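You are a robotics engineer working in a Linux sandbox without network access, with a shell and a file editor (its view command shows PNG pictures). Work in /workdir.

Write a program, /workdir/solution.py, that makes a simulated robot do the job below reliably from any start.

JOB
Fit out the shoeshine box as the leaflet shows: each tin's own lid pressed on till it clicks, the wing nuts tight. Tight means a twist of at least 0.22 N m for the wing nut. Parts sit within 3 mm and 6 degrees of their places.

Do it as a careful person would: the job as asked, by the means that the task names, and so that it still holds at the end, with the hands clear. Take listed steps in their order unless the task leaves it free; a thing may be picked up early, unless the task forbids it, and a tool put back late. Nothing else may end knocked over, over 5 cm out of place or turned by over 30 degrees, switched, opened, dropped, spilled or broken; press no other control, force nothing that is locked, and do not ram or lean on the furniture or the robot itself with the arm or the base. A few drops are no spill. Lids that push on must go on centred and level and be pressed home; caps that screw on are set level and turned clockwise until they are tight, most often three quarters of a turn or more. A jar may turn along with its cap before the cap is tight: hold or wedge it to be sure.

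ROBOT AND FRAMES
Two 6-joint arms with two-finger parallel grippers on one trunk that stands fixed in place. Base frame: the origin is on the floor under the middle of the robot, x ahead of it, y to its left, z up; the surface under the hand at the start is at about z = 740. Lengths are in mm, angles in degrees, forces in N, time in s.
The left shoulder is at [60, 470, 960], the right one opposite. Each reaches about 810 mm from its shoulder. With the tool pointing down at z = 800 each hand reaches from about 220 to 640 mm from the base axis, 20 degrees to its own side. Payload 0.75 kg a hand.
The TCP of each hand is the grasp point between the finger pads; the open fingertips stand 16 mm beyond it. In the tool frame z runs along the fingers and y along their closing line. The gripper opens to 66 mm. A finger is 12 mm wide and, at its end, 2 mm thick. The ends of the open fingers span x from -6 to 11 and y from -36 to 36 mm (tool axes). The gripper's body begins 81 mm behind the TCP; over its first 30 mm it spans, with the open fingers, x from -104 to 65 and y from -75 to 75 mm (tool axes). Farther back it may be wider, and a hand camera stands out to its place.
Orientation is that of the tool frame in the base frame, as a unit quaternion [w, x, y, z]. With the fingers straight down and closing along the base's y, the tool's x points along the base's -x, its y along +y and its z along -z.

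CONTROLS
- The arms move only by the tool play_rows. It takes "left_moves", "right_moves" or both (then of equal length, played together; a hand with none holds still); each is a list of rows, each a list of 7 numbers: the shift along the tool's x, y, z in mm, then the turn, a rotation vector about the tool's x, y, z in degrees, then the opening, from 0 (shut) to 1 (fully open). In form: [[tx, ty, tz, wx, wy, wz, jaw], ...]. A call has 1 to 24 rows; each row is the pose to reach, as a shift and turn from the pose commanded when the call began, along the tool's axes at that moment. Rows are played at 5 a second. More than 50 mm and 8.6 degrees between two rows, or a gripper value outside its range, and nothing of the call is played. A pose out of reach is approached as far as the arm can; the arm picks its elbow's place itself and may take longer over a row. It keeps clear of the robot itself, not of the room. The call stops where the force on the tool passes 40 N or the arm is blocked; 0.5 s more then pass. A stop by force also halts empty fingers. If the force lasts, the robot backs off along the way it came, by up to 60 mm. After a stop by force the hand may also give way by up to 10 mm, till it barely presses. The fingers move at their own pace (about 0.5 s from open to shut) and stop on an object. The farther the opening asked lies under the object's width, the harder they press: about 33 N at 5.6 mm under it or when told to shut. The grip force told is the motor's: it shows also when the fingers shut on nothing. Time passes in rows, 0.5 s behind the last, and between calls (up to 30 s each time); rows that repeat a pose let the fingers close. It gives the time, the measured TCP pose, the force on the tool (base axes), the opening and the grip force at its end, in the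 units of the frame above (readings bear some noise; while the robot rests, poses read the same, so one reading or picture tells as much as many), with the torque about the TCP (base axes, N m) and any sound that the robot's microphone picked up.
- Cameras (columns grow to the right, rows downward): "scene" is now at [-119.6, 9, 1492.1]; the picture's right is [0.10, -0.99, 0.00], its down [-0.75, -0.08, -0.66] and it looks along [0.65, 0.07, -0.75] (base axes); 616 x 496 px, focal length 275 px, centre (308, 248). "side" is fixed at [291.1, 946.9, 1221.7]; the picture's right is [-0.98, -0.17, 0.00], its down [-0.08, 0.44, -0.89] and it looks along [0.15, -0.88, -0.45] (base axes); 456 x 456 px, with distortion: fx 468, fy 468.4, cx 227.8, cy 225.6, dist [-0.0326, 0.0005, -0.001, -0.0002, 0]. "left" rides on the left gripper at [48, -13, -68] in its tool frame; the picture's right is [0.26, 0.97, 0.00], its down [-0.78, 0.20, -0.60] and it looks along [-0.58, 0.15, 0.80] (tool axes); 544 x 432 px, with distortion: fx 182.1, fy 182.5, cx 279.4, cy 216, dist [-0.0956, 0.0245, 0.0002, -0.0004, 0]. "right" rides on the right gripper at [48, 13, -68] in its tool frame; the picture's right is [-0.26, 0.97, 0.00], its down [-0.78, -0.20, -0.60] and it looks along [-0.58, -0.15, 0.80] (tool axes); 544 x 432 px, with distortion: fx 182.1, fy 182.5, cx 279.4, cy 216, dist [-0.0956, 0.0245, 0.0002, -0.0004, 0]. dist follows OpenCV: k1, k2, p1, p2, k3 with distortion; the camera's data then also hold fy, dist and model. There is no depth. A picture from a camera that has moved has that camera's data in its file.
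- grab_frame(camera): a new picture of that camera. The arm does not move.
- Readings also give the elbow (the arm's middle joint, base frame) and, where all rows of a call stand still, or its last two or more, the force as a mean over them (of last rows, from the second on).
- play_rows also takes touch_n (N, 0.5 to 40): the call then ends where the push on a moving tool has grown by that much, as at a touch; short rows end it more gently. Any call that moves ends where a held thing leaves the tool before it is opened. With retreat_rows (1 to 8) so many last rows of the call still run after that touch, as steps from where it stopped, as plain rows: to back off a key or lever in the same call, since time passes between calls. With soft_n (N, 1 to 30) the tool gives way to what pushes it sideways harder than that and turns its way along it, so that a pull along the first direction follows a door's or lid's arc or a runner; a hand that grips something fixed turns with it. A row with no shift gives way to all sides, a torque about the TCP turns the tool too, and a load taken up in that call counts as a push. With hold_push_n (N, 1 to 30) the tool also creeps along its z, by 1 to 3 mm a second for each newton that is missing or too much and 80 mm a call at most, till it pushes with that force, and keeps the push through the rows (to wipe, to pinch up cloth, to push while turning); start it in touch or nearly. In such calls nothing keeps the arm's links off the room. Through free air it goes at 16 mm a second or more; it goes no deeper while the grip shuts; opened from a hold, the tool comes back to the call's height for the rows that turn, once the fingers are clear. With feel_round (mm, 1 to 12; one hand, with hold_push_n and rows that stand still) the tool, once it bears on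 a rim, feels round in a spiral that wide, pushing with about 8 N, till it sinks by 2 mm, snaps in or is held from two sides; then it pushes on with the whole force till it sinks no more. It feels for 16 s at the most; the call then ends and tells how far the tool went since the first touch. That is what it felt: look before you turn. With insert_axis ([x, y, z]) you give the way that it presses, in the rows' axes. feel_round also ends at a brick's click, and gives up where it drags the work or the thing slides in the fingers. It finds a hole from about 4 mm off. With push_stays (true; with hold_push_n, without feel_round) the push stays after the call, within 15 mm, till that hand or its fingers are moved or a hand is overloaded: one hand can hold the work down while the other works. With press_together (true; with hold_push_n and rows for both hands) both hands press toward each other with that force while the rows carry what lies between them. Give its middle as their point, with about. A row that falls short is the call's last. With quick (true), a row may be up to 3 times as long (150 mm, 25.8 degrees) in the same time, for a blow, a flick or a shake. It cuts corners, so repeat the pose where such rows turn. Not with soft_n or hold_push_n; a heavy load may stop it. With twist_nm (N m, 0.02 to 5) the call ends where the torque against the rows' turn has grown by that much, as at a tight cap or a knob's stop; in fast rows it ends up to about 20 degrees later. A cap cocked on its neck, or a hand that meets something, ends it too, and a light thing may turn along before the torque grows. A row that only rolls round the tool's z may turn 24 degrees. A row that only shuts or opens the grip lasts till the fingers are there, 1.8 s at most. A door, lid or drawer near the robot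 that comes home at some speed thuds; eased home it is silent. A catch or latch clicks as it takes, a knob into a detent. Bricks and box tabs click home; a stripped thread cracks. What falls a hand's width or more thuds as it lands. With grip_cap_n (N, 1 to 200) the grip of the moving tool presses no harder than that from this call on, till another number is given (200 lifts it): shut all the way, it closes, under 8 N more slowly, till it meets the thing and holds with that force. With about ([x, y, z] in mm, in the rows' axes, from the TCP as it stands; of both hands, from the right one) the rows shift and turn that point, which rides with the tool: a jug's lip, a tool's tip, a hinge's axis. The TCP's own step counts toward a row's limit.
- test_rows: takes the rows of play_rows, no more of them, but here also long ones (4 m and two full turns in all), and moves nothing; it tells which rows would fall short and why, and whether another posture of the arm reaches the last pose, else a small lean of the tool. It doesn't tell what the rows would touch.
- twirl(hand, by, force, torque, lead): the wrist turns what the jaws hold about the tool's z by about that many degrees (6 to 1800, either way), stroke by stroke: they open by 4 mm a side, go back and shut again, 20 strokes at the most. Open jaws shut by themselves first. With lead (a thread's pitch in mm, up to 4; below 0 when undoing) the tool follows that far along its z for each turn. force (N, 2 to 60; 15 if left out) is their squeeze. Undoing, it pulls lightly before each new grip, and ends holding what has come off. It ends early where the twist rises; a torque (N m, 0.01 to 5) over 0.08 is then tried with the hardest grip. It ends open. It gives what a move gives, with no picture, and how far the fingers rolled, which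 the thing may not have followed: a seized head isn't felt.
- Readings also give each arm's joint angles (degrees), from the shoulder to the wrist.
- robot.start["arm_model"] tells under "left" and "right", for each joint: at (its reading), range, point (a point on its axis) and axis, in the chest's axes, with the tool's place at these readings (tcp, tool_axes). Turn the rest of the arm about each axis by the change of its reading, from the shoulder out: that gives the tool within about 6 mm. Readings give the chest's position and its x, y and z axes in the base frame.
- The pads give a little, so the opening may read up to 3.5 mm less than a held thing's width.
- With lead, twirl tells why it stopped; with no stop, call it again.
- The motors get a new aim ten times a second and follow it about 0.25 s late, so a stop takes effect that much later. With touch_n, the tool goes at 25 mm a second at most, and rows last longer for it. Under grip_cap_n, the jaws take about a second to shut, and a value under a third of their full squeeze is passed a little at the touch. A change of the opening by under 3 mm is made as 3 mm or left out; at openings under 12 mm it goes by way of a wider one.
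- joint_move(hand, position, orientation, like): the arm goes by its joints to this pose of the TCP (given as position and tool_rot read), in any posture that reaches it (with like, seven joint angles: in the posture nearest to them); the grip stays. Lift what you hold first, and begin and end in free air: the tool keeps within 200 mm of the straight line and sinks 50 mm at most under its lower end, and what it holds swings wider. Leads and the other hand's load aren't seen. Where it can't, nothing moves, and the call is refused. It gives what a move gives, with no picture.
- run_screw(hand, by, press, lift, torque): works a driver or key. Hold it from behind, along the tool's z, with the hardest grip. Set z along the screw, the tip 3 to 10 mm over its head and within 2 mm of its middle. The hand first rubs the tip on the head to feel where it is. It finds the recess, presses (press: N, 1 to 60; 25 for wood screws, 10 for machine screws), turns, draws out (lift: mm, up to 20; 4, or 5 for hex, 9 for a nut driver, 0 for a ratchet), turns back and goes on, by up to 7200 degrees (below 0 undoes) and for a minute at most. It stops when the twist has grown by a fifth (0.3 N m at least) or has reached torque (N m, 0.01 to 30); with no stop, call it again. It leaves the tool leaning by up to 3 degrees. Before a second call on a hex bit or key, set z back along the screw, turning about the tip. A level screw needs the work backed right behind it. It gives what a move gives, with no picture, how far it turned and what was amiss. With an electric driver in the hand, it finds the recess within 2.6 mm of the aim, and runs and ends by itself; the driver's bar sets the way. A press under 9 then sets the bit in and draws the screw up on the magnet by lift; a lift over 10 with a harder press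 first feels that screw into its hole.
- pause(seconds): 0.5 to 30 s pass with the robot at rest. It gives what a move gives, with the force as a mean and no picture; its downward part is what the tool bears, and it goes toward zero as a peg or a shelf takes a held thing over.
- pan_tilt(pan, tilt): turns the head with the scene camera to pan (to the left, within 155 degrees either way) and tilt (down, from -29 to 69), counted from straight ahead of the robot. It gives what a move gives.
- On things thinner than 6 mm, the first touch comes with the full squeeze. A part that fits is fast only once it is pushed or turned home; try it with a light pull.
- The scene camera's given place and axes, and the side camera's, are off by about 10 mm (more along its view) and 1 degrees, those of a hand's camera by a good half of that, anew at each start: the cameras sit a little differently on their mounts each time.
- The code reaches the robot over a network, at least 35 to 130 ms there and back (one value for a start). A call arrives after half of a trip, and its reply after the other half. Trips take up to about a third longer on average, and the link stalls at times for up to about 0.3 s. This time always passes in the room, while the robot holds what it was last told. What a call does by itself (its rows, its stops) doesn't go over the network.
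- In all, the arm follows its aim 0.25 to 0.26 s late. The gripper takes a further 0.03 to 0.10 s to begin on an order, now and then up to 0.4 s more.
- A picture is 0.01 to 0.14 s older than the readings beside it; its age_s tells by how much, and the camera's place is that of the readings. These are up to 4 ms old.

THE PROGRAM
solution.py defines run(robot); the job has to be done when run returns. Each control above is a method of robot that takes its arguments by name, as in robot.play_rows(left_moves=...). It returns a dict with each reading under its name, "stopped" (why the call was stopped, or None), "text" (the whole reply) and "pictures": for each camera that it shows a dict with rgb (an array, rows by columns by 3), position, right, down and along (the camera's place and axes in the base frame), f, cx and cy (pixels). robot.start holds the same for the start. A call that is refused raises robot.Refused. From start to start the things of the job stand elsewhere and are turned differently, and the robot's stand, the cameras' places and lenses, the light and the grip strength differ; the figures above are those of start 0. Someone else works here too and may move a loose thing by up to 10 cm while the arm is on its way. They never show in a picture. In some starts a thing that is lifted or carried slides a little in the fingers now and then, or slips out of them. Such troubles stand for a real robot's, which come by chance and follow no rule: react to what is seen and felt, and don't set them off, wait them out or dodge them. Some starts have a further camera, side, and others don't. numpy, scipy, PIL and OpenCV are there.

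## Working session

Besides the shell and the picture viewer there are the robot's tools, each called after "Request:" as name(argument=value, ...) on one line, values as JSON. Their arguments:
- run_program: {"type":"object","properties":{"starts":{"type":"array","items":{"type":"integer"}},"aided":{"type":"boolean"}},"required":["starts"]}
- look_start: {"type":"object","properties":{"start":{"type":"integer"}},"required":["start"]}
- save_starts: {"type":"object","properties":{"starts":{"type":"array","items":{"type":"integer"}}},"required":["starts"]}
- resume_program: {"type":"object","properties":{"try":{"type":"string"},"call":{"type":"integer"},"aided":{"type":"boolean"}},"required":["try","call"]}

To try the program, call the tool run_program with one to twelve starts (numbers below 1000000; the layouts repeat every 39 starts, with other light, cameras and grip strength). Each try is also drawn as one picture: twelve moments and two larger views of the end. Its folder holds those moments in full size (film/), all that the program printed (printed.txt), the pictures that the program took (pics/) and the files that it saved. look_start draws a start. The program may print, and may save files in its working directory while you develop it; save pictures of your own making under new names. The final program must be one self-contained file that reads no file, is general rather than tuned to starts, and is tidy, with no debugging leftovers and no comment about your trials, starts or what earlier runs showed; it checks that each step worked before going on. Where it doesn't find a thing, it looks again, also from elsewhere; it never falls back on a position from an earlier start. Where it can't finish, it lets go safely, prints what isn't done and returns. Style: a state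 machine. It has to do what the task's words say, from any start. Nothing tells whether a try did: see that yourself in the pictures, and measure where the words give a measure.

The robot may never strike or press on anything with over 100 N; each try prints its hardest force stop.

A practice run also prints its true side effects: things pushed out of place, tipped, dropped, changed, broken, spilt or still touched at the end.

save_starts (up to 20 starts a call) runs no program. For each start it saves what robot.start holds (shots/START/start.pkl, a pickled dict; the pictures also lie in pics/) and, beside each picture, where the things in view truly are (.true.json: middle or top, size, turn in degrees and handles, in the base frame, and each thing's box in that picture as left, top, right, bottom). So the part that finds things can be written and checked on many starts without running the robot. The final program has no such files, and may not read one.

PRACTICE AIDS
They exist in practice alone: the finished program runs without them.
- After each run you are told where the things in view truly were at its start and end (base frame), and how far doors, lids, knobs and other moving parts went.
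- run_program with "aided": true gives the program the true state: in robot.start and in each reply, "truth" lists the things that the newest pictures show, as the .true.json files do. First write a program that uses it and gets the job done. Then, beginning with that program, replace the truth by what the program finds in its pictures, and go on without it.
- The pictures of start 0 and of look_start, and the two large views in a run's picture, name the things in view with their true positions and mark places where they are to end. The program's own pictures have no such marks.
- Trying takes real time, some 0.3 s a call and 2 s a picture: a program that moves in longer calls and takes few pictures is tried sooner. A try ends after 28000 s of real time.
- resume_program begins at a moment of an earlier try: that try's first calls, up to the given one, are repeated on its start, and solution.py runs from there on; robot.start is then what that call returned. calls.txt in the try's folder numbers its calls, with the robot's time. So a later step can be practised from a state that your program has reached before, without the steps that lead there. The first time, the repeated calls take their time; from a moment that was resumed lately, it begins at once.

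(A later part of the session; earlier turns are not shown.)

```bash
cd /workdir && grep "flipped\|!!" runs/052*/trace.txt | cut -c1-170; grep -h "look . tin" runs/0{35,38,44,45}*/trace.txt | grep -o "w5[0-9]\.[0-9]" | sort | uniq -c | tr '\n' ' '; sed -n '/^class Edges/,$p' src/b_vision.py
```

```text
[74] flipped black tin true [640.0, -309.0, 751.0] yaw -133.0 tilt 180 [70, 72, 74]
[117] flipped black lid true [294.0, -265.0, 745.0] yaw -83.0 tilt 180 [112, 114, 117]
[162] flipped brown tin true [414.0, -565.0, 751.0] yaw -162.0 tilt 180 [158, 160, 162]
[207] flipped brown lid true [653.0, -430.0, 745.0] yaw 110.0 tilt 180 [202, 204, 207]
[214]    !! play_rows stopped in row 2 (left hand): the force on the tool passed its limit at 40 N (the readings are from after the stop); the commanded pose is now the m
[217]    !! play_rows stopped in row 1 (left hand): the held thing left the tool; the commanded pose is now the measured one ['stopped in row 1 (left hand): the held thin
[264] flipped neutral lid true [355.0, -356.0, 745.0] yaw 163.0 tilt 180 [259, 261, 264]
[266] checkpoint flipped
      3 w50.9       5 w51.0       7 w51.1      11 w51.2       5 w51.3       1 w51.8       1 w51.9       1 w52.3       1 w52.4       3 w52.5       1 w52.6       1 w52.8       1 w52.9       1 w53.0       4 w53.1       3 w53.2       4 w53.3      24 w53.4       9 w53.5       1 w53.6 class Edges:
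    """The picture's edges found across the pieces of a shape, and how the pieces move with its pose."""

    def __init__(self, view, rows, T, reach):
        middle, half = at(T, rows[:, :3]), rows[:, 3:6] @ T[:3, :3].T
        self.pixels = view.project(middle)
        along = (view.project(middle + half) - view.project(middle - half)) / 2
        length = np.maximum(np.linalg.norm(along, axis=1), 1e-6)
        self.normals = along[:, ::-1] * vec(1, -1) / length[:, None]
        self.weights = rows[:, 6] * np.clip(length / 2 - rows[:, 7] / 2, 0, 1)
        self.slopes = np.column_stack([((view.project(middle + 0.01 * axis) - self.pixels) * self.normals).sum(1) / 0.01
                                       for axis in T[:3, :3].T])
        self.jacobian = np.hstack([self.slopes, np.cross(rows[:, :3], self.slopes) * math.pi / 180])
        offsets = np.arange(-reach - 1.5, reach + 1.6, 0.5)
        spots = self.pixels[:, None] + along[:, None] * np.linspace(-1, 1, 4)[:, None]
        profile = view.sample(view.tone, spots[:, :, None] + self.normals[:, None, None] * offsets[:, None]).mean(1)
        strength = np.linalg.norm(profile[:, 2:] - profile[:, :-2], axis=2)
        drawn = np.flatnonzero(rows[:, 7])
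        wide = np.pad(profile[drawn], ((0, 0), (2, 2), (0, 0)), "edge")
        strength[drawn] = np.sqrt(np.maximum(((wide[:, 3:-3] - wide[:, :-6]) * (wide[:, 3:-3] - wide[:, 6:])).sum(2), 0))
        before, here, after = strength[:, :-2], strength[:, 1:-1], strength[:, 2:]
        peak = np.where((here > before) & (here >= after), here, 0)
        best = np.argsort(-peak, axis=1)[:, :int(np.clip(reach, 3, 9))]
        fine = 0.25 * (after - before) / np.maximum(2 * here - before - after, 1e-6)
        self.offsets = np.take_along_axis(offsets[2:-2] + fine, best, 1)
        self.contrast = np.take_along_axis(peak / (profile[:, 2:-2].mean(2) + 0.1), best, 1)
        self.strength = self.contrast ** 2 / (self.contrast ** 2 + FAINT_EDGE ** 2)

    def support(self, moves, blur):
        """How well the pieces lie on edges after each of these small motions."""
        grid = np.arange(-60, 60.01, 0.5)
        table = (self.strength[:, :, None] * np.exp(-0.5 * ((grid - self.offsets[:, :, None]) / blur) ** 2)).max(1)
        index = np.clip(np.rint(moves @ self.jacobian.T * 2).astype(np.int32) + 120, 0, 240)
        return table.astype(np.float32)[np.arange(len(table)), index] @ self.weights

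    def nearest(self, move, blur):
        """For each piece the offset of the edge it belongs to, and the trust in that."""
        like = self.strength * np.exp(-0.5 * ((self.offsets - (self.jacobian @ move)[:, None]) / blur) ** 2)
        total = like.sum(1) + 1e-9
        return (like * self.offsets).sum(1) / total, np.minimum(like.max(1) * 1.0, 1.0)


FAINT_EDGE = 0.035
EDGE_NOISE = 0.7
RANDOM = np.random.default_rng(0)


class Fit:
    """A shape's pose in a camera's frame, what the picture tells about it, and the share of edges found."""

    def __init__(self, T, information, gradient, score, amount):
        self.T, self.information, self.gradient, self.score, self.amount = T, information, gradient, score, amount


def search_moves(edges, spread, start, reach):
    """Draw motions from the prior and narrow down on the few that lay the pieces on edges best."""
    root = np.linalg.cholesky(spread)
    values, axes = np.linalg.eigh((edges.jacobian @ root).T @ (edges.jacobian @ root) / len(edges.weights))
    visible = np.sqrt(np.maximum(values, 1e-9))
    draws = RANDOM.normal(size=(4000, 6)) * np.minimum(1.2, visible)
    blur = max(1.0, reach / 6)
    while True:
        merit = edges.support(start + draws @ (root @ axes).T, blur) / edges.weights.sum()
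        merit = merit - 0.004 * (draws ** 2).sum(1)
        kept = draws[np.argsort(-merit)[:60]]
        if blur <= 0.9:
            break
        jitter = np.minimum(0.5 * blur / visible, 0.4 * np.minimum(1, visible))
        draws = np.vstack([kept, np.repeat(kept, 25, 0) + RANDOM.normal(size=(1500, 6)) * jitter])
        blur *= 0.7
    return start + root @ axes @ kept[0]


def settle_shape(view, shape, T, T0, prior, screens):
    """Draw a shape from T onto the nearest edges."""
    for blurs in ((2.0, 1.5, 1.2), (1.2, 1.0, 0.8), (0.8, 0.7, 0.7)):
        rows = seen_pieces(view, shape, T, screens)[0]
        if len(rows) < 6:
            return None
        edges, move, off = Edges(view, rows, T, 5), np.zeros(6), unstep(inv(T0) @ T)
        for blur in blurs:
            offset, trust = edges.nearest(move, blur)
            weighted = edges.jacobian * (trust * edges.weights / EDGE_NOISE ** 2)[:, None]
            information, gradient = weighted.T @ edges.jacobian, weighted.T @ offset
            move = np.linalg.solve(information + prior, gradient - prior @ off)
        T = T @ step(move)
    amount = float(edges.weights.sum()) + 1e-6
    return Fit(T, information, gradient - information @ move, float(trust @ edges.weights) / amount, amount)


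def fit_shape(view, shape, T0, spread, screens=(), good=0.7):
    """Lay a shape on the picture's edges, from the pose T0 with the covariance spread (shape's frame)."""
    T, prior, best = T0, np.linalg.inv(spread), None
    for _ in range(3):
        rows = seen_pieces(view, shape, T, screens)[0]
        if len(rows) < 6:
            break
        rows = rows[np.sort(RANDOM.permutation(len(rows))[:300])]
        slopes = Edges(view, rows, T, 1).jacobian
        typical = np.percentile(np.sqrt(((slopes @ spread) * slopes).sum(1)), 80)
        if typical > 1.0:
            reach = min(45, math.ceil(3 * typical) + 2)
            T = T @ step(search_moves(Edges(view, rows, T, reach), spread, -unstep(inv(T0) @ T), reach))
        fit = settle_shape(view, shape, T, T0, prior, screens)
        if fit and (best is None or fit.score > best.score):
            best = fit
        if not fit or best.score > good or typical < 4.0:
            break
        T = fit.T
    return best
```

```bash
cd /workdir && wc -l src/*.py exp/*.py && ls runs | tail -30
```

```text
   165 src/a_geo.py
   313 src/b_vision.py
    93 src/c_filter.py
   255 src/d_shapes.py
   226 src/d_skins.py
   426 src/e_cell.py
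   337 src/f_plan.py
   251 src/g_find.py
   264 src/h_layout.py
   510 src/i_hands.py
   370 src/j_job.py
    78 src/z_dev.py
     1 exp/_rs.py
     1 exp/_t.py
    87 exp/dbg.py
    15 exp/drop.py
    10 exp/dv.py
    22 exp/e1.py
    23 exp/e10.py
    19 exp/e11.py
    28 exp/e12.py
    30 exp/e13.py
    12 exp/e14.py
    13 exp/e15.py
    37 exp/e2.py
     9 exp/e3.py
    24 exp/e30.py
    11 exp/e31.py
    32 exp/e4.py
    19 exp/e5.py
    11 exp/e6.py
    20 exp/e7.py
    38 exp/e8.py
    31 exp/e9.py
    26 exp/flip.py
     1 exp/full.py
    42 exp/lib0.py
    52 exp/lib1.py
    20 exp/lid.py
    27 exp/n1.py
     3 exp/rs.py
    18 exp/trim.py
  3970 total
038_start142
038_start143
039_start137
040_start135
041_start135
042_start135
043_start144
043_start145
043_start146
044_start183
044_start184
044_start185
044_start186
044_start187
044_start188
044_start189
044_start190
044_start191
044_start192
044_start193
044_start194
045_start190
045_start194
046_start194
047_start194
048_start194
049_start190
050_start194
051_start194
052_start195
```

```bash
cd /workdir && cat src/j_job.py
```

```text
# ---------------------------------------------------------------- the job

COLOURS = ("black", "brown", "neutral")
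THINGS = [("leaflet", "leaflet", None), ("box", "box", None), ("footrest bar", "bar", None), ("foot pad", "pad", None),
          ("pad's rest", "rest", None), ("rack", "rack", None), ("long divider", "long", None),
          *[("short divider", "short", None)] * 2, *[(f"{c}-capped bottle", "bottle", c) for c in ("blue", "red")],
          *[(f"{c} {kind}", kind, c) for c in COLOURS for kind in ("tin", "lid")],
          *[("dauber", "dauber", None)] * 2, *[("wing nut", "nut", None)] * 2]
LEAFLET = [("long", None, flat(0, 0, DECK_Z)),
           *[("short", None, flat(x, 0, DECK_Z, 90)) for x in (-CROSS_X, CROSS_X)],
           *[(kind, colour, flat(x, -ROW_Y, z)) for kind, z in (("tin", POCKET_Z), ("lid", POCKET_Z + 14))
             for colour, x in zip(COLOURS, (-POCKET_X, 0, POCKET_X))],
           ("bottle", "blue", flat(-POCKET_X, ROW_Y, POCKET_Z)),
           *[("dauber", None, flat(x, ROW_Y, POCKET_Z)) for x in (-DAUBER_X, DAUBER_X)],
           ("bottle", "red", flat(POCKET_X, ROW_Y, POCKET_Z)),
           ("bar", None, flat(0, 0, GABLE_Z)),
           *[("nut", None, flat(x, 0, GABLE_Z + BAR_HEIGHT)) for x in (-STUD_X, STUD_X)],
           ("pad", None, flat(0, 0, GABLE_Z + BAR_HEIGHT - PEG_LENGTH))]
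DROPS = {"tin": range(0, 19, 2), "lid": range(8, 19, 2), "pad": (0, 3, 6)}
LAST_GRASPS = {"nut": pinches((0, 0, 4), 16.5, 14, most=0)}
SLIDING_KINDS = ("bar", "pad")
MOST_TROUBLES = 8


class State(enum.Enum):
    SURVEY = enum.auto()
    LOOK_OVER = enum.auto()
    SEARCH = enum.auto()
    TRACE = enum.auto()
    PLAN = enum.auto()
    MOVE_BOX = enum.auto()
    SLIDE = enum.auto()
    APPROACH = enum.auto()
    PICK = enum.auto()
    SET_DOWN = enum.auto()
    HAND_OVER = enum.auto()
    LAY_DOWN = enum.auto()
    INSERT = enum.auto()
    VERIFY = enum.auto()
    CHECK = enum.auto()
    NUDGE = enum.auto()
    PRESS = enum.auto()
    SCREW = enum.auto()
    RECOVER = enum.auto()
    FINISH = enum.auto()
    DONE = enum.auto()


class Task:
    """One part's place in the box, and how far the work on it has come."""

    def __init__(self, box, kind, colour, seat):
        self.kind, self.colour, self.seat = kind, colour, seat
        self.goal = Goal(box, seat, DROPS.get(kind, (0,)), LAST_GRASPS.get(kind))
        self.thing, self.done, self.troubles, self.nudges, self.presses, self.first_sound = None, False, 0, 0, 0, 0

    def suits(self, thing):
        return (thing.kind, thing.colour) == (self.kind, self.colour)


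class Job:
    """The state machine: each state is the method of its name, which gives the next state."""

    def __init__(self, robot):
        self.cell = Cell(robot)
        self.planner, self.finder = Planner(self.cell), Finder(self.cell)
        self.things = [self.cell.add(*entry) for entry in THINGS]
        self.layout, self.box = Layout(self.cell, self.planner), self.cell.first("box")
        self.hands = Hands(self.cell, self.planner, self.finder, self.layout)
        self.tasks = [Task(self.box, *entry) for entry in LEAFLET]
        self.state, self.searches, self.box_place, self.haul = State.SURVEY, 0, None, None
        self.thing, self.leg, self.tries, self.handed = None, None, 0, False

    @property
    def task(self):
        return next((task for task in self.tasks if not task.done), self.tasks[-1])

    def run(self):
        while self.state is not State.DONE:
            self.state = self.advance()

    def advance(self):
        try:
            return getattr(self, self.state.name.lower())()
        except Exception as trouble:
            print(f"{self.state.name}: {trouble}")
            self.task.troubles += 1
            if self.state is State.FINISH:
                return State.DONE
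            return State.RECOVER if self.task.troubles <= MOST_TROUBLES + 3 else State.FINISH

    def survey(self):
        """Clear the head's view, find the large things, and look at all the table with both hands."""
        paths = {arm: self.planner.sweep(arm, arm.q, arm.joints(PARK[arm.hand])) for arm in self.cell.arms.values()}
        length = max(map(len, paths.values()))
        self.cell.play({arm: (path + path[-1:] * (length - len(path)), FULL_OPENING) for arm, path in paths.items()})
        self.cell.robot.pan_tilt(pan=0, tilt=48)
        views = [self.cell.picture()]
        for arm in self.cell.arms.values():
            for T in vantages(arm):
                arm.follow(self.planner.sweep(arm, arm.q, arm.joints(T)))
                views.append(self.cell.picture(arm))
            arm.follow(self.planner.sweep(arm, arm.q, paths[arm][-1]))
        self.finder.take_bearings(views)
        self.finder.find_all(self.things, views)
        return State.PLAN

    def look_over(self):
        self.hands.park()
        self.finder.refresh()
        return State.PLAN

    def search(self):
        """Look for what is missing with both hands, from other places each time."""
        views = []
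        self.searches += 1
        for arm in self.cell.arms.values():
            for T in vantages(arm, 1.0):
                with contextlib.suppress(Trouble):
                    self.planner.travel(arm, T, FULL_OPENING)
                    views.append(self.cell.picture(arm))
                    self.finder.follow_up(views[-1:], [self.box, self.finder.table])
            self.hands.park()
        views.append(self.cell.picture())
        self.finder.find_all([t for t in self.things if t.local is None], views)
        if self.has_work:
            return State.PLAN
        for thing in [t for t in self.things if t.local is None and self.task.suits(t)][:1]:
            thing.last = self.finder.locate(thing, views)[1]
        raise Trouble("a part is missing")

    def trace(self):
        """Find a lost thing again; one that has come to lie at its seat is left there and checked."""
        thing, task = next(t for t in self.things if t.lost), self.task
        self.hands.trace(thing)
        if task.suits(thing) and not task.thing and self.box.known and not thing.fallen:
            off = inv(task.goal.T) @ thing.T
            if norm(off[:3, 3]) < 15 and (thing.kind in ROUND_KINDS + ("nut",) or abs(wrap(yaw_of(off), 180)) < 6):
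                thing.hand_to(self.box, *SEATED)
                self.thing, task.thing, thing.seated = thing, thing, True
                return State.SCREW if thing.kind == "nut" else State.CHECK
        return State.LOOK_OVER

    def spares(self):
        return [t for t in self.things if t.known and not t.seated and self.task.suits(t)]

    @property
    def has_work(self):
        """Whether the box and a part for the task at hand are known."""
        return self.box.known and bool(self.task.thing or self.spares())

    def plan(self):
        """Decide what is to be moved next, and how."""
        if self.thing and isinstance(self.thing.parent, Arm):
            return self.plan_held()
        if self.task.done or self.task.troubles > MOST_TROUBLES:
            return State.FINISH
        if any(thing.lost for thing in self.things):
            return State.TRACE
        if not self.has_work or self.searches < 2 and not all(thing.known for thing in self.things):
            return State.SEARCH
        if not self.box_is_set:
            return self.plan_box()
        if self.task.thing:
            return State.VERIFY
        self.thing = min(self.spares(), key=lambda t: norm((t.T - self.task.goal.T)[:3, 3]) + 500 * (not t.parent and not t.fallen))
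        if self.task.kind == "lid":
            tin = next(task.thing for task in self.tasks if (task.kind, task.colour) == ("tin", self.task.colour))
            self.task.goal.local = flat(*(tin.local[:2, 3] + 0.4 * (self.task.seat - tin.local)[:2, 3]), self.task.seat[2, 3])
        self.leg = self.layout.route(self.thing, self.task.goal)
        if self.leg is None:
            self.task.troubles += 0.5
            self.thing, self.leg = self.layout.make_way(self.thing, self.task.goal)
        if self.leg:
            return State.APPROACH
        if self.thing.fallen or self.thing.kind in SLIDING_KINDS and not self.thing.parent:
            return State.SLIDE
        self.thing.lose()
        raise Trouble(f"there is no way to bring the {self.thing.name}")

    @property
    def box_is_set(self):
        """Whether the box stands where it was put; the fuller it is, the farther it may have strayed."""
        if not self.box.known or self.box_place is None:
            return False
        strayed = norm(unstep(inv(self.box_place) @ self.box.T) * vec(1, 1, 1, 3, 3, 3))
        return self.layout.bar.seated or strayed < (50 if self.tasks[0].done else 25)

    def plan_held(self):
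        """A part in a hand gets two tries at its place; else it is stood up to be taken anew, handed over or laid down."""
        thing, task = self.thing, self.task
        wanted = task.suits(thing) and self.box.known and self.box_place is not None and (self.tries < 2 or thing.kind in DIVIDERS)
        self.leg = self.layout.put_away(thing.parent, [task.goal] * (wanted and task.goal.admits(thing)))
        if self.leg:
            return State.INSERT if self.leg.goal.parent else State.SET_DOWN
        return State.LAY_DOWN if self.handed or thing.kind == "nut" else State.HAND_OVER

    def plan_box(self):
        """Choose where the box is to stand; whatever is in its way is moved first."""
        stuck = collections.Counter()
        for landing in self.layout.landings()[:400]:
            if any(stuck[thing] > 1 for thing in landing.blockers) or stuck.total() > 12:
                continue
            if not self.tasks[0].done and not self.admits_divider(landing):
                continue
            stays = np.array_equal(landing.T, self.box.T)
            self.haul = None if stays else self.layout.haul(landing.T)
            pull = [self.box.T] if stays else self.haul.pull
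            blockers = landing.blockers + [t for t in self.layout.touched(pull[1:], 5) if t.kind in GRASPS]
            if blockers:
                self.thing = min(blockers, key=lambda thing: thing.kind == "bar")
                self.leg = self.layout.aside(self.thing, [self.box.T, landing.T] + pull[-1:] * (self.thing.kind != "bar"))
                if self.leg:
                    return State.APPROACH
                stuck[self.thing] += 1
            elif not stays:
                return State.MOVE_BOX
            else:
                self.box_place = self.box.T
                if self.box.T[1, 0] > 0 and not self.tasks[0].done:
                    self.tasks[1:3] = sorted(self.tasks[1:3], key=lambda task: -task.goal.T[1, 3])
                return State.PLAN
        self.thing = next((thing for thing in stuck if thing.kind in SLIDING_KINDS), None)
        if self.thing:
            return State.SLIDE
        raise Trouble("there is no room for the box")

    def admits_divider(self, landing):
        """Whether a hand could take the long divider from the rack and put it in, were the box at a landing."""
        with contextlib.ExitStack() as stack:
            stack.enter_context(self.box.imagined(None, landing.T))
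            for thing in landing.blockers:
                stack.enter_context(thing.imagined(None, None))
            return self.layout.direct(self.cell.first("long"), self.tasks[0].goal, 12.0) is not None

    def move_box(self):
        self.hands.haul(self.haul)
        return State.LOOK_OVER

    def slide(self):
        """Slide a part that no hand can take where it lies to where one can, and find it again."""
        self.task.troubles += 0.5
        try:
            way = self.hands.push(self.thing, self.layout.ways_in(self.thing)[:8])
            self.thing.local = shifted(self.thing.T, way)
        finally:
            self.thing.lose()
        return State.LOOK_OVER

    def approach(self):
        if self.hands.approach(self.leg, self.thing):
            return State.PICK
        self.task.troubles += 0.5
        self.hands.retreat(self.leg.arm)
        return State.PLAN

    def pick(self):
        self.tries, self.handed = 0, False
        self.hands.pick(self.leg, self.thing)
        if self.leg.goal is None:
            return State.PLAN
        return State.INSERT if self.leg.goal.parent else State.SET_DOWN

    def set_down(self):
        self.hands.set_down(self.leg, self.thing)
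        return State.LOOK_OVER

    def hand_over(self):
        self.handed = True
        plan = self.planner.meeting(self.thing, self.task.goal if self.task.suits(self.thing) and self.box.known else None)
        if plan:
            self.hands.hand_over(plan, self.thing)
        return State.PLAN

    def lay_down(self):
        self.task.troubles += 0.5
        self.hands.lay_down(self.thing.parent)
        return State.LOOK_OVER

    def insert(self):
        self.tries += 1
        self.task.first_sound = len(self.cell.sounds)
        if self.thing.kind == "nut":
            self.hands.start_nut(self.leg, self.thing)
        else:
            self.hands.insert(self.leg, self.thing)
        if self.leg.goal is not self.task.goal:
            return State.LOOK_OVER
        self.task.thing, self.thing.seated = self.thing, True
        return State.VERIFY

    def verify(self):
        if self.task.kind == "nut":
            return State.SCREW
        self.hands.verify(self.task.thing, self.task.goal.local)
        return State.CHECK

    def misfit(self, task):
        """How far a task's part is from its seat: sideways, in height, and tilted."""
        off = inv(task.seat) @ task.thing.local
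        return norm(off[:2, 3]), off[2, 3], tilt_of(off)

    @property
    def clicked(self):
        return any("snap" in sound for sound in self.cell.sounds[self.task.first_sound:])

    def check(self):
        """See that the part sits in its place, and go on to press it home if it is a lid."""
        task = self.task
        aside, high, tilt = self.misfit(task)
        if aside > 3 or high > 2.5 + (task.kind == "lid") or tilt > 4.5:
            if task.kind in ("tin", "lid") and aside < 12 and task.nudges < 4:
                return State.NUDGE
            task.thing.seated = False
            raise Trouble(f"the {task.thing.name} does not sit right")
        if task.kind == "lid" and not self.clicked:
            if task.presses < 2:
                return State.PRESS
            print(f"no click was heard from the {task.thing.name}")
        task.done = True
        return State.LOOK_OVER

    def nudge(self):
        """A lid that hangs on its tin's rim has to go toward its high side; a tin has to go toward its pocket."""
        task, thing = self.task, self.task.thing
        task.nudges += 1
        way = (task.goal.T - thing.T)[:3, 3] * vec(1, 1, 0)
        if task.kind == "lid" and norm(way) < 6:
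            way = unit(thing.T[:3, 2] * vec(1, 1, 0)) * (4 if self.clicked or task.nudges == 3 else -4)
        self.hands.push(thing, [way])
        return State.VERIFY

    def press(self):
        self.task.presses += 1
        self.hands.press(self.task.thing)
        return State.VERIFY

    def screw(self):
        self.hands.screw(self.task.thing)
        self.task.done = True
        return State.LOOK_OVER

    def recover(self):
        """Draw the hands back. A part that has left the fingers has to be looked for."""
        if self.task.thing and not self.task.thing.seated:
            self.task.thing = None
        for arm in self.cell.arms.values():
            held = arm.held
            if held and arm.width < max(arm.grasp.width - 6, 1.2):
                held.lose()
            if self.planner.clearance(arm, arm.q, arm.width, self.planner.obstacles(arm), 15, arm.held) < 15:
                if not arm.held:
                    arm.grip(min(FULL_OPENING, arm.width + 8))
                self.hands.retreat(arm)
        return State.LOOK_OVER if self.finder.table.known else State.SURVEY

    def finish(self):
        left = [f"{task.colour or ''} {task.kind}".strip() for task in self.tasks if not task.done]
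        print("not done: " + ", ".join(left) if left else "the box is fitted out")
        for arm in self.cell.arms.values():
            if arm.held:
                self.hands.lay_down(arm)
        self.hands.park()
        return State.DONE


def run(robot):
    Job(robot).run()
```

```bash
cd /workdir && cat src/g_find.py
```

```text
# ---------------------------------------------------------------- keeping track of the things

SURVEY = (((300, 330, 990), -10, -20, -50), ((310, 420, 1000), -5, 5, 0), ((500, 480, 1000), 0, 20, -30),
          ((470, 370, 1000), -10, 30, 0), ((420, 170, 1000), -40, 25, 35), ((330, 90, 960), -55, 12, -15))
LANDMARKS = ("box", "bar", "leaflet")
RACK_SLOTS = [flat(0, y, 6) for y in (42, 0, -42)]
LEAST_VOTE = {"leaflet": 0.0, "long": 0.0, "short": 0.0, "bottle": 0.1, "tin": 0.08, "lid": 0.08}
LEAST_SCORE = {"nut": 0.61, "lid": 0.58, "tin": 0.58, "bottle": 0.58, "dauber": 0.6, "pad": 0.62}
LEDGES = TABLE_Z + vec(0, DECK_Z, 29, 46)
LYING, WOBBLY, PROPPED = (3, 3, 0.7, 2, 2, 5), (6, 6, 5, 14, 5, 4), (5, 5, 5, 10, 10, 10)


def vantages(arm, variety=0.0):
    """Poses from which a hand sees its half of the table."""
    s = -SIDE[arm.hand]
    return [pose(vec(x, s * y, z) + variety * RANDOM.uniform(-40, 40, 3) * vec(1, 1.5, 0.5),
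                 leaning(s * heading + variety * RANDOM.uniform(-20, 20), lean) @ rz(-s * roll))
            for (x, y, z), heading, lean, roll in SURVEY]


def headroom(thing, T):
    """How high a thing at T is over the table."""
    return at(T, thing.shape.points)[:, 2].min() - TABLE_Z


def nearest_first(views, T):
    return sorted(views, key=lambda view: norm((view.frame().T - T)[:3, 3]))


class Finder:
    """Looks for things by their colours, and makes sure of them by their edges."""

    def __init__(self, cell):
        self.cell, self.table, self.ghosts = cell, cell.add("table", "table"), []

    def room_for(self, thing, near=None):
        """A test of where a thing may stand: on the table, in no other thing, and close to near if given."""
        others = [t for t in self.cell.things if t.known and t not in (thing, self.table) and not t.parent
                  and {t.kind, thing.kind} != {"pad", "rest"}]
        margin = 0.4 * skin_of(thing.kind, thing.colour).width

        def allowed(spots):
            on = at(inv(self.table.T if self.table.known else flat(580, 0, TABLE_Z)), spots)
            free = (abs(on[:, 1]) < TABLE_HALF[1] - 15) & (on[:, 0] > 5 - TABLE_HALF[0]) & (on[:, 0] < 190)
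            for other in others:
                on = at(inv(other.T), spots)[:, :2]
                if other.kind in ROUND_KINDS:
                    free &= np.linalg.norm(on, axis=1) > other.shape.high[0] + margin
                else:
                    free &= ((on < other.shape.low[:2] - margin) | (on > other.shape.high[:2] + margin)).any(1)
            for ghost in self.ghosts if thing.kind == "nut" else ():
                free &= np.linalg.norm(spots - ghost, axis=1) > 15
            return free if near is None else free & (np.linalg.norm(spots[:, :2] - near[:2], axis=1) < 170)
        return allowed

    def edge_score(self, thing, T, views, deviations):
        """How well a thing at about T would lie on the edges in some views. Nothing is taken in."""
        thing.put(None, T, *deviations)
        fits = [fit for fit in (self.cell.measure(view, thing, take=False) for view in views) if fit]
        thing.local = None
        amounts = [min(fit.amount, 80) for fit in fits]
        return (sum(fit.score * amount for fit, amount in zip(fits, amounts)) + 0.55 * 20) / (sum(amounts) + 20)

    def candidates(self, thing, sights, near):
        """Poses where a thing may be, with their votes."""
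        skin, rack = skin_of(thing.kind, thing.colour), self.cell.first("rack")
        if thing.kind in DIVIDERS:
            dividers = [t for t in self.cell.things if t.kind in DIVIDERS and t.known]
            slots = [rack.T @ slot for slot in RACK_SLOTS if rack.known]
            slots = [T for T in slots if all(norm((T - t.T)[:3, 3]) > 20 for t in dividers)]
            return [(poll(sights, skin, np.r_[T[:3, 3], yaw_of(T)][None])[0], T) for T in slots]
        found = seek(sights, skin, self.room_for(thing, near), [TABLE_Z + 5 * (thing.kind == "pad")])
        if thing.kind == "pad":
            found += seek(sights, skin_of("pad", None, TIPPED), self.room_for(thing, near), count=3)
            found = [(vote, *self.rate(thing, None, T, WOBBLY, [sight.view for sight in sights])) for vote, T in found]
            found = [(vote + min(0, score - 0.95) + min(0, headroom(thing, T) + 3) / 20, T) for vote, score, T in found]
        return [(vote, T @ flat(0, 0, 0, yaw)) for vote, T in found for yaw in (0, 180)[:1 + (thing.kind == "box")]]

    def find(self, things, sights, near=None):
        """Look for things that may be taken for one another, and share the places out among them."""
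        views, places, rated = [sight.view for sight in sights], [], {}
        for looks, thing in {(t.kind, t.colour): t for t in things}.items():
            doubt = self.doubt(thing, len(views) == 1 and thing.kind in LANDMARKS)
            for vote, T in self.candidates(thing, sights, near):
                score = self.edge_score(thing, T, views, doubt)
                if vote > LEAST_VOTE.get(thing.kind, 0.15) and score > LEAST_SCORE.get(thing.kind, 0.52):
                    places += [T] * all(norm((T - place)[:2, 3]) > 30 for place in places)
                    key = looks, int(np.argmin([norm((T - place)[:2, 3]) for place in places]))
                    rated[key] = max(rated.get(key, (0,)), (vote + 2 * score, T, doubt), key=lambda entry: entry[0])
        table = [[rated.get(((t.kind, t.colour), k), (0,)) for k in range(len(places))] for t in things]
        merits = np.array([[max(0, entry[0] - 1.0) for entry in row] for row in table])
        pairs = [pair for pair in zip(*linear_sum_assignment(merits, maximize=True)) if merits[pair]]
        for row, column in pairs:
            thing, (_, T, doubt) = things[row], table[row][column]
            thing.put(None, T, *doubt)
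            for view in nearest_first(views, T):
                self.cell.measure(view, thing)
            for sight in sights:
                sight.cover(thing.shape, inv(sight.eye) @ thing.T, 2.5)

    @staticmethod
    def doubt(thing, wide=False):
        """How far a thing may be from where its colours put it."""
        if thing.kind == "pad":
            return 3, 3, 2, 4, 2, 2
        shift, yaw = (20, 3) if wide else (3, 15) if thing.kind == "nut" else (3, 2)
        return shift, shift, FLAT, FLAT, FLAT, FLAT if thing.kind in ROUND_KINDS else yaw

    def sights(self, views):
        sights = [Sight(view, self.cell.screens(view)) for view in views]
        return [sight for sight in sights if sight.usable]

    def find_all(self, things, views, near=None):
        """Look for those things that are not known, in this order; tins and lids are told apart together."""
        sights = self.sights(views) if not all(thing.known for thing in things) else []
        for thing in things if sights else []:
            kinds = ("tin", "lid") if thing.kind in ("tin", "lid") else (thing.kind,)
            for _ in range(2):
                if not thing.known:
                    self.find([t for t in things if t.kind in kinds and not t.known], sights, near)

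    def take_bearings(self, views):
        """Find the large things, and by them the errors of cameras and arms, anew till all the views agree."""
        head, box, bar = views[0], self.cell.first("box"), self.cell.first("bar")
        for least in (0.93, 0.92, 0.9, 0.88, 0.85, 0.8, 0):
            self.cell.forget()
            self.find_all([box, bar], [head])
            if not box.known:
                continue
            for view in views[1:]:
                self.cell.measure_fingers(view)
            amounts = {view: len(seen_pieces(view, box.shape, inv(view.frame().T) @ box.T)[0]) for view in views[1:]}
            self.follow_up(sorted(amounts, key=amounts.get, reverse=True), [box, bar])
            self.find_all([self.cell.first("leaflet")], [head])
            doubt = (14, 35, FLAT, FLAT, FLAT, 1)
            places = [flat(x, 0, TABLE_Z) for x in range(550, 720, 20)]
            self.table.put(None, max(places, key=lambda T: self.edge_score(self.table, T, views, doubt)), *doubt)
            self.follow_up(views, [self.table])
            if min(self.agreement([view for view in views if view.arm is arm], things)
                   for arm in (None, *self.cell.arms.values()) for things in ([box, bar], [self.table])) >= least:
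                return

    def agreement(self, views, things):
        """How well some things lie on the edges in some views, as a share of what is usual."""
        fits = [(fit, USUAL_SCORE.get(t.kind, 0.75)) for view in views for t in things
                if t.known and (fit := self.cell.measure(view, t, take=False))]
        return (sum(fit.amount * fit.score / usual for fit, usual in fits) + 4) / (sum(fit.amount for fit, _ in fits) + 5)

    def rate(self, thing, parent, local, doubt, views):
        """How well a thing at about this pose agrees with some views together, and the pose at which it does."""
        results, views = [], nearest_first(views, parent.T @ local if parent else local)
        for first in [view for view in views if view.arm][:3] or views:
            with self.cell.filter.trial():
                thing.put(parent, local, *doubt)
                self.follow_up(sorted(views, key=lambda view: view is not first), [thing])
                results.append((self.agreement(views, [thing]), thing.local))
        return max(results, key=lambda result: result[0])

    def postures(self, thing, sights, near):
        """Poses (vote, pose, doubt) of a thing that may have fallen: on the table, or also on and against others near a point."""
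        def close(spots):
            return np.linalg.norm(spots[:, :2] - near[:2], axis=1) < 190

        found = [(vote, T, self.doubt(thing)) for vote, T in self.candidates(thing, sights, None)]
        if thing.kind in DIVIDERS:
            found = [(0.4, T, LEANING) for _, T, _ in found]
        for rest in RESTS[thing.kind]:
            found += [entry + (LYING,) for entry in seek(sights, skin_of(thing.kind, thing.colour, rest), self.room_for(thing))]
        tilts = [(tilt, 90 * (thing.kind not in ROUND_KINDS)) for tilt in range(0, 181, 30)]
        for rest in [] if near is None else [UPRIGHT] + RESTS["nut"] if thing.kind == "nut" else tilts:
            skin, heights = skin_of(thing.kind, thing.colour, rest), np.r_[LEDGES, [near[2]] * (rest[0] == 0)]
            found += [entry + (PROPPED,) for entry in seek(sights, skin, close, heights, 3)]
        found = [entry for entry in sorted(found, key=lambda entry: -entry[0])[:12] if entry[0] > -0.1]
        box = self.cell.first("box")
        if near is not None and thing.kind in ("tin", "lid") and box.known:
            floors = [box.T @ flat(x, y, DECK_Z) for x in (-POCKET_X, 0, POCKET_X) for y in (-ROW_Y, ROW_Y)]
            found += [(0.1, T @ resting(thing.kind, tilt, 0), PROPPED) for T in floors if close(T[None, :3, 3]) for tilt in (0, 180)]
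        return found

    def locate(self, thing, views, last=None, propped=False):
        """The pose, however a thing lies, that agrees best with the colours and edges in some views: (merit, pose, doubt)."""
        others = [(t.shape, t.T) for t in self.cell.things if t.known and t is not self.table]
        deck = [(DECK_SHAPE, T) for shape, T in others if shape is SHAPES["box"]]

        def gap(T, solids):
            return min([gap_between(thing.shape, T, *solid, 3) for solid in solids] + [headroom(thing, T)])

        best = (0.0, None, None)
        for vote, T, doubt in self.postures(thing, self.sights(views), last if propped else None):
            score, T = self.rate(thing, None, T, doubt, views)
            merit = score + min(vote, 0.5) / 2 + min(0, gap(T, others) + 2) / 20
            merit -= (doubt is PROPPED) * (0.06 + 0.2 * (gap(raised(T, -7), others + deck) > -1))
            merit -= 0 if last is None else min(0.1, norm((T[:3, 3] - last)[:2]) / 2000)
            best = max(best, (merit, T, doubt), key=lambda entry: entry[0])
        return best

    def turn_over(self, thing, views):
        """A fallen divider looks much the same either way up: turn it if its notches say so. Tells whether they did."""
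        if thing.kind not in DIVIDERS or not thing.fallen:
            return False
        ways = (thing.local, thing.local @ pose(EZ * thing.shape.high[2], rx(180)))
        kept, turned = (self.rate(thing, None, way, LYING, views) for way in ways)
        if turned[0] > kept[0] + 0.02:
            thing.put(None, turned[1], *LYING)
            self.follow_up(views, [thing])
        return turned[0] > kept[0] + 0.02

    def look_round(self, fallen, views):
        """What has fallen may have knocked its neighbours: follow them up, and give up those that don't show."""
        for thing in self.cell.things:
            if thing.known and not thing.parent and thing.kind in GRASPS and thing is not fallen:
                if gap_between(thing.shape, thing.T, fallen.shape, fallen.T, 100) < 100:
                    doubts = thing.doubts + [LEANING] * (thing.kind in DIVIDERS and not thing.fallen)
                    fits = [fit for view in views if view.arm and (fit := self.cell.measure(view, thing, doubts=doubts))]
                    if len(fits) > 1 and not any(fit.good for fit in fits):
                        thing.lose()

    def follow_up(self, views, things):
        """Take in how some things lie in some views; what does not fit at first may fit after the rest."""
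        pairs = [(view, thing) for view in views for thing in things if thing.known]
        for _ in range(2):
            pairs = [pair for pair in pairs if (fit := self.cell.measure(*pair)) and not fit.good]

    def confirm(self, thing, view):
        """Make sure of a standing thing that did not show well: look for it round its last place."""
        thing.lose()
        self.find_all([thing], [view], thing.last[:3, 3])
        if thing.known and not ((fit := self.cell.measure(view, thing, take=False)) and fit.good):
            thing.local = None
        return thing.known

    def refresh(self):
        """Look over the table from the head: notice what is no longer where it was, and find what has not been seen."""
        view, box = self.cell.picture(), self.cell.first("box")
        loose = [t for t in self.cell.things if t.known and not t.parent and t.kind in GRASPS and not t.fallen]
        sight = Sight(view, self.cell.screens(view, loose))
        fit = self.cell.measure(view, box, False, box.doubts) if box.known else None
        if fit and fit.good and norm(unstep(inv(box.T) @ view.frame().T @ fit.T) * vec(1, 1, 0, 0, 0, 3)) > 5:
            self.cell.measure(view, box, doubts=box.doubts[1:])
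        elif not (fit and fit.good):
            box.local = None
        for thing in loose:
            place = np.r_[thing.T[:3, 3], yaw_of(thing.T)][None]
            vote, share = sight.agreement(skin_of(thing.kind, thing.colour), place, 80)
            if share[0] > 0.4 and vote[0] < 0:
                fit = self.cell.measure(view, thing, take=False)
                if fit and not fit.good:
                    thing.lose()
        self.find_all([t for t in self.cell.things if t.local is None and not t.lost], [view])
```

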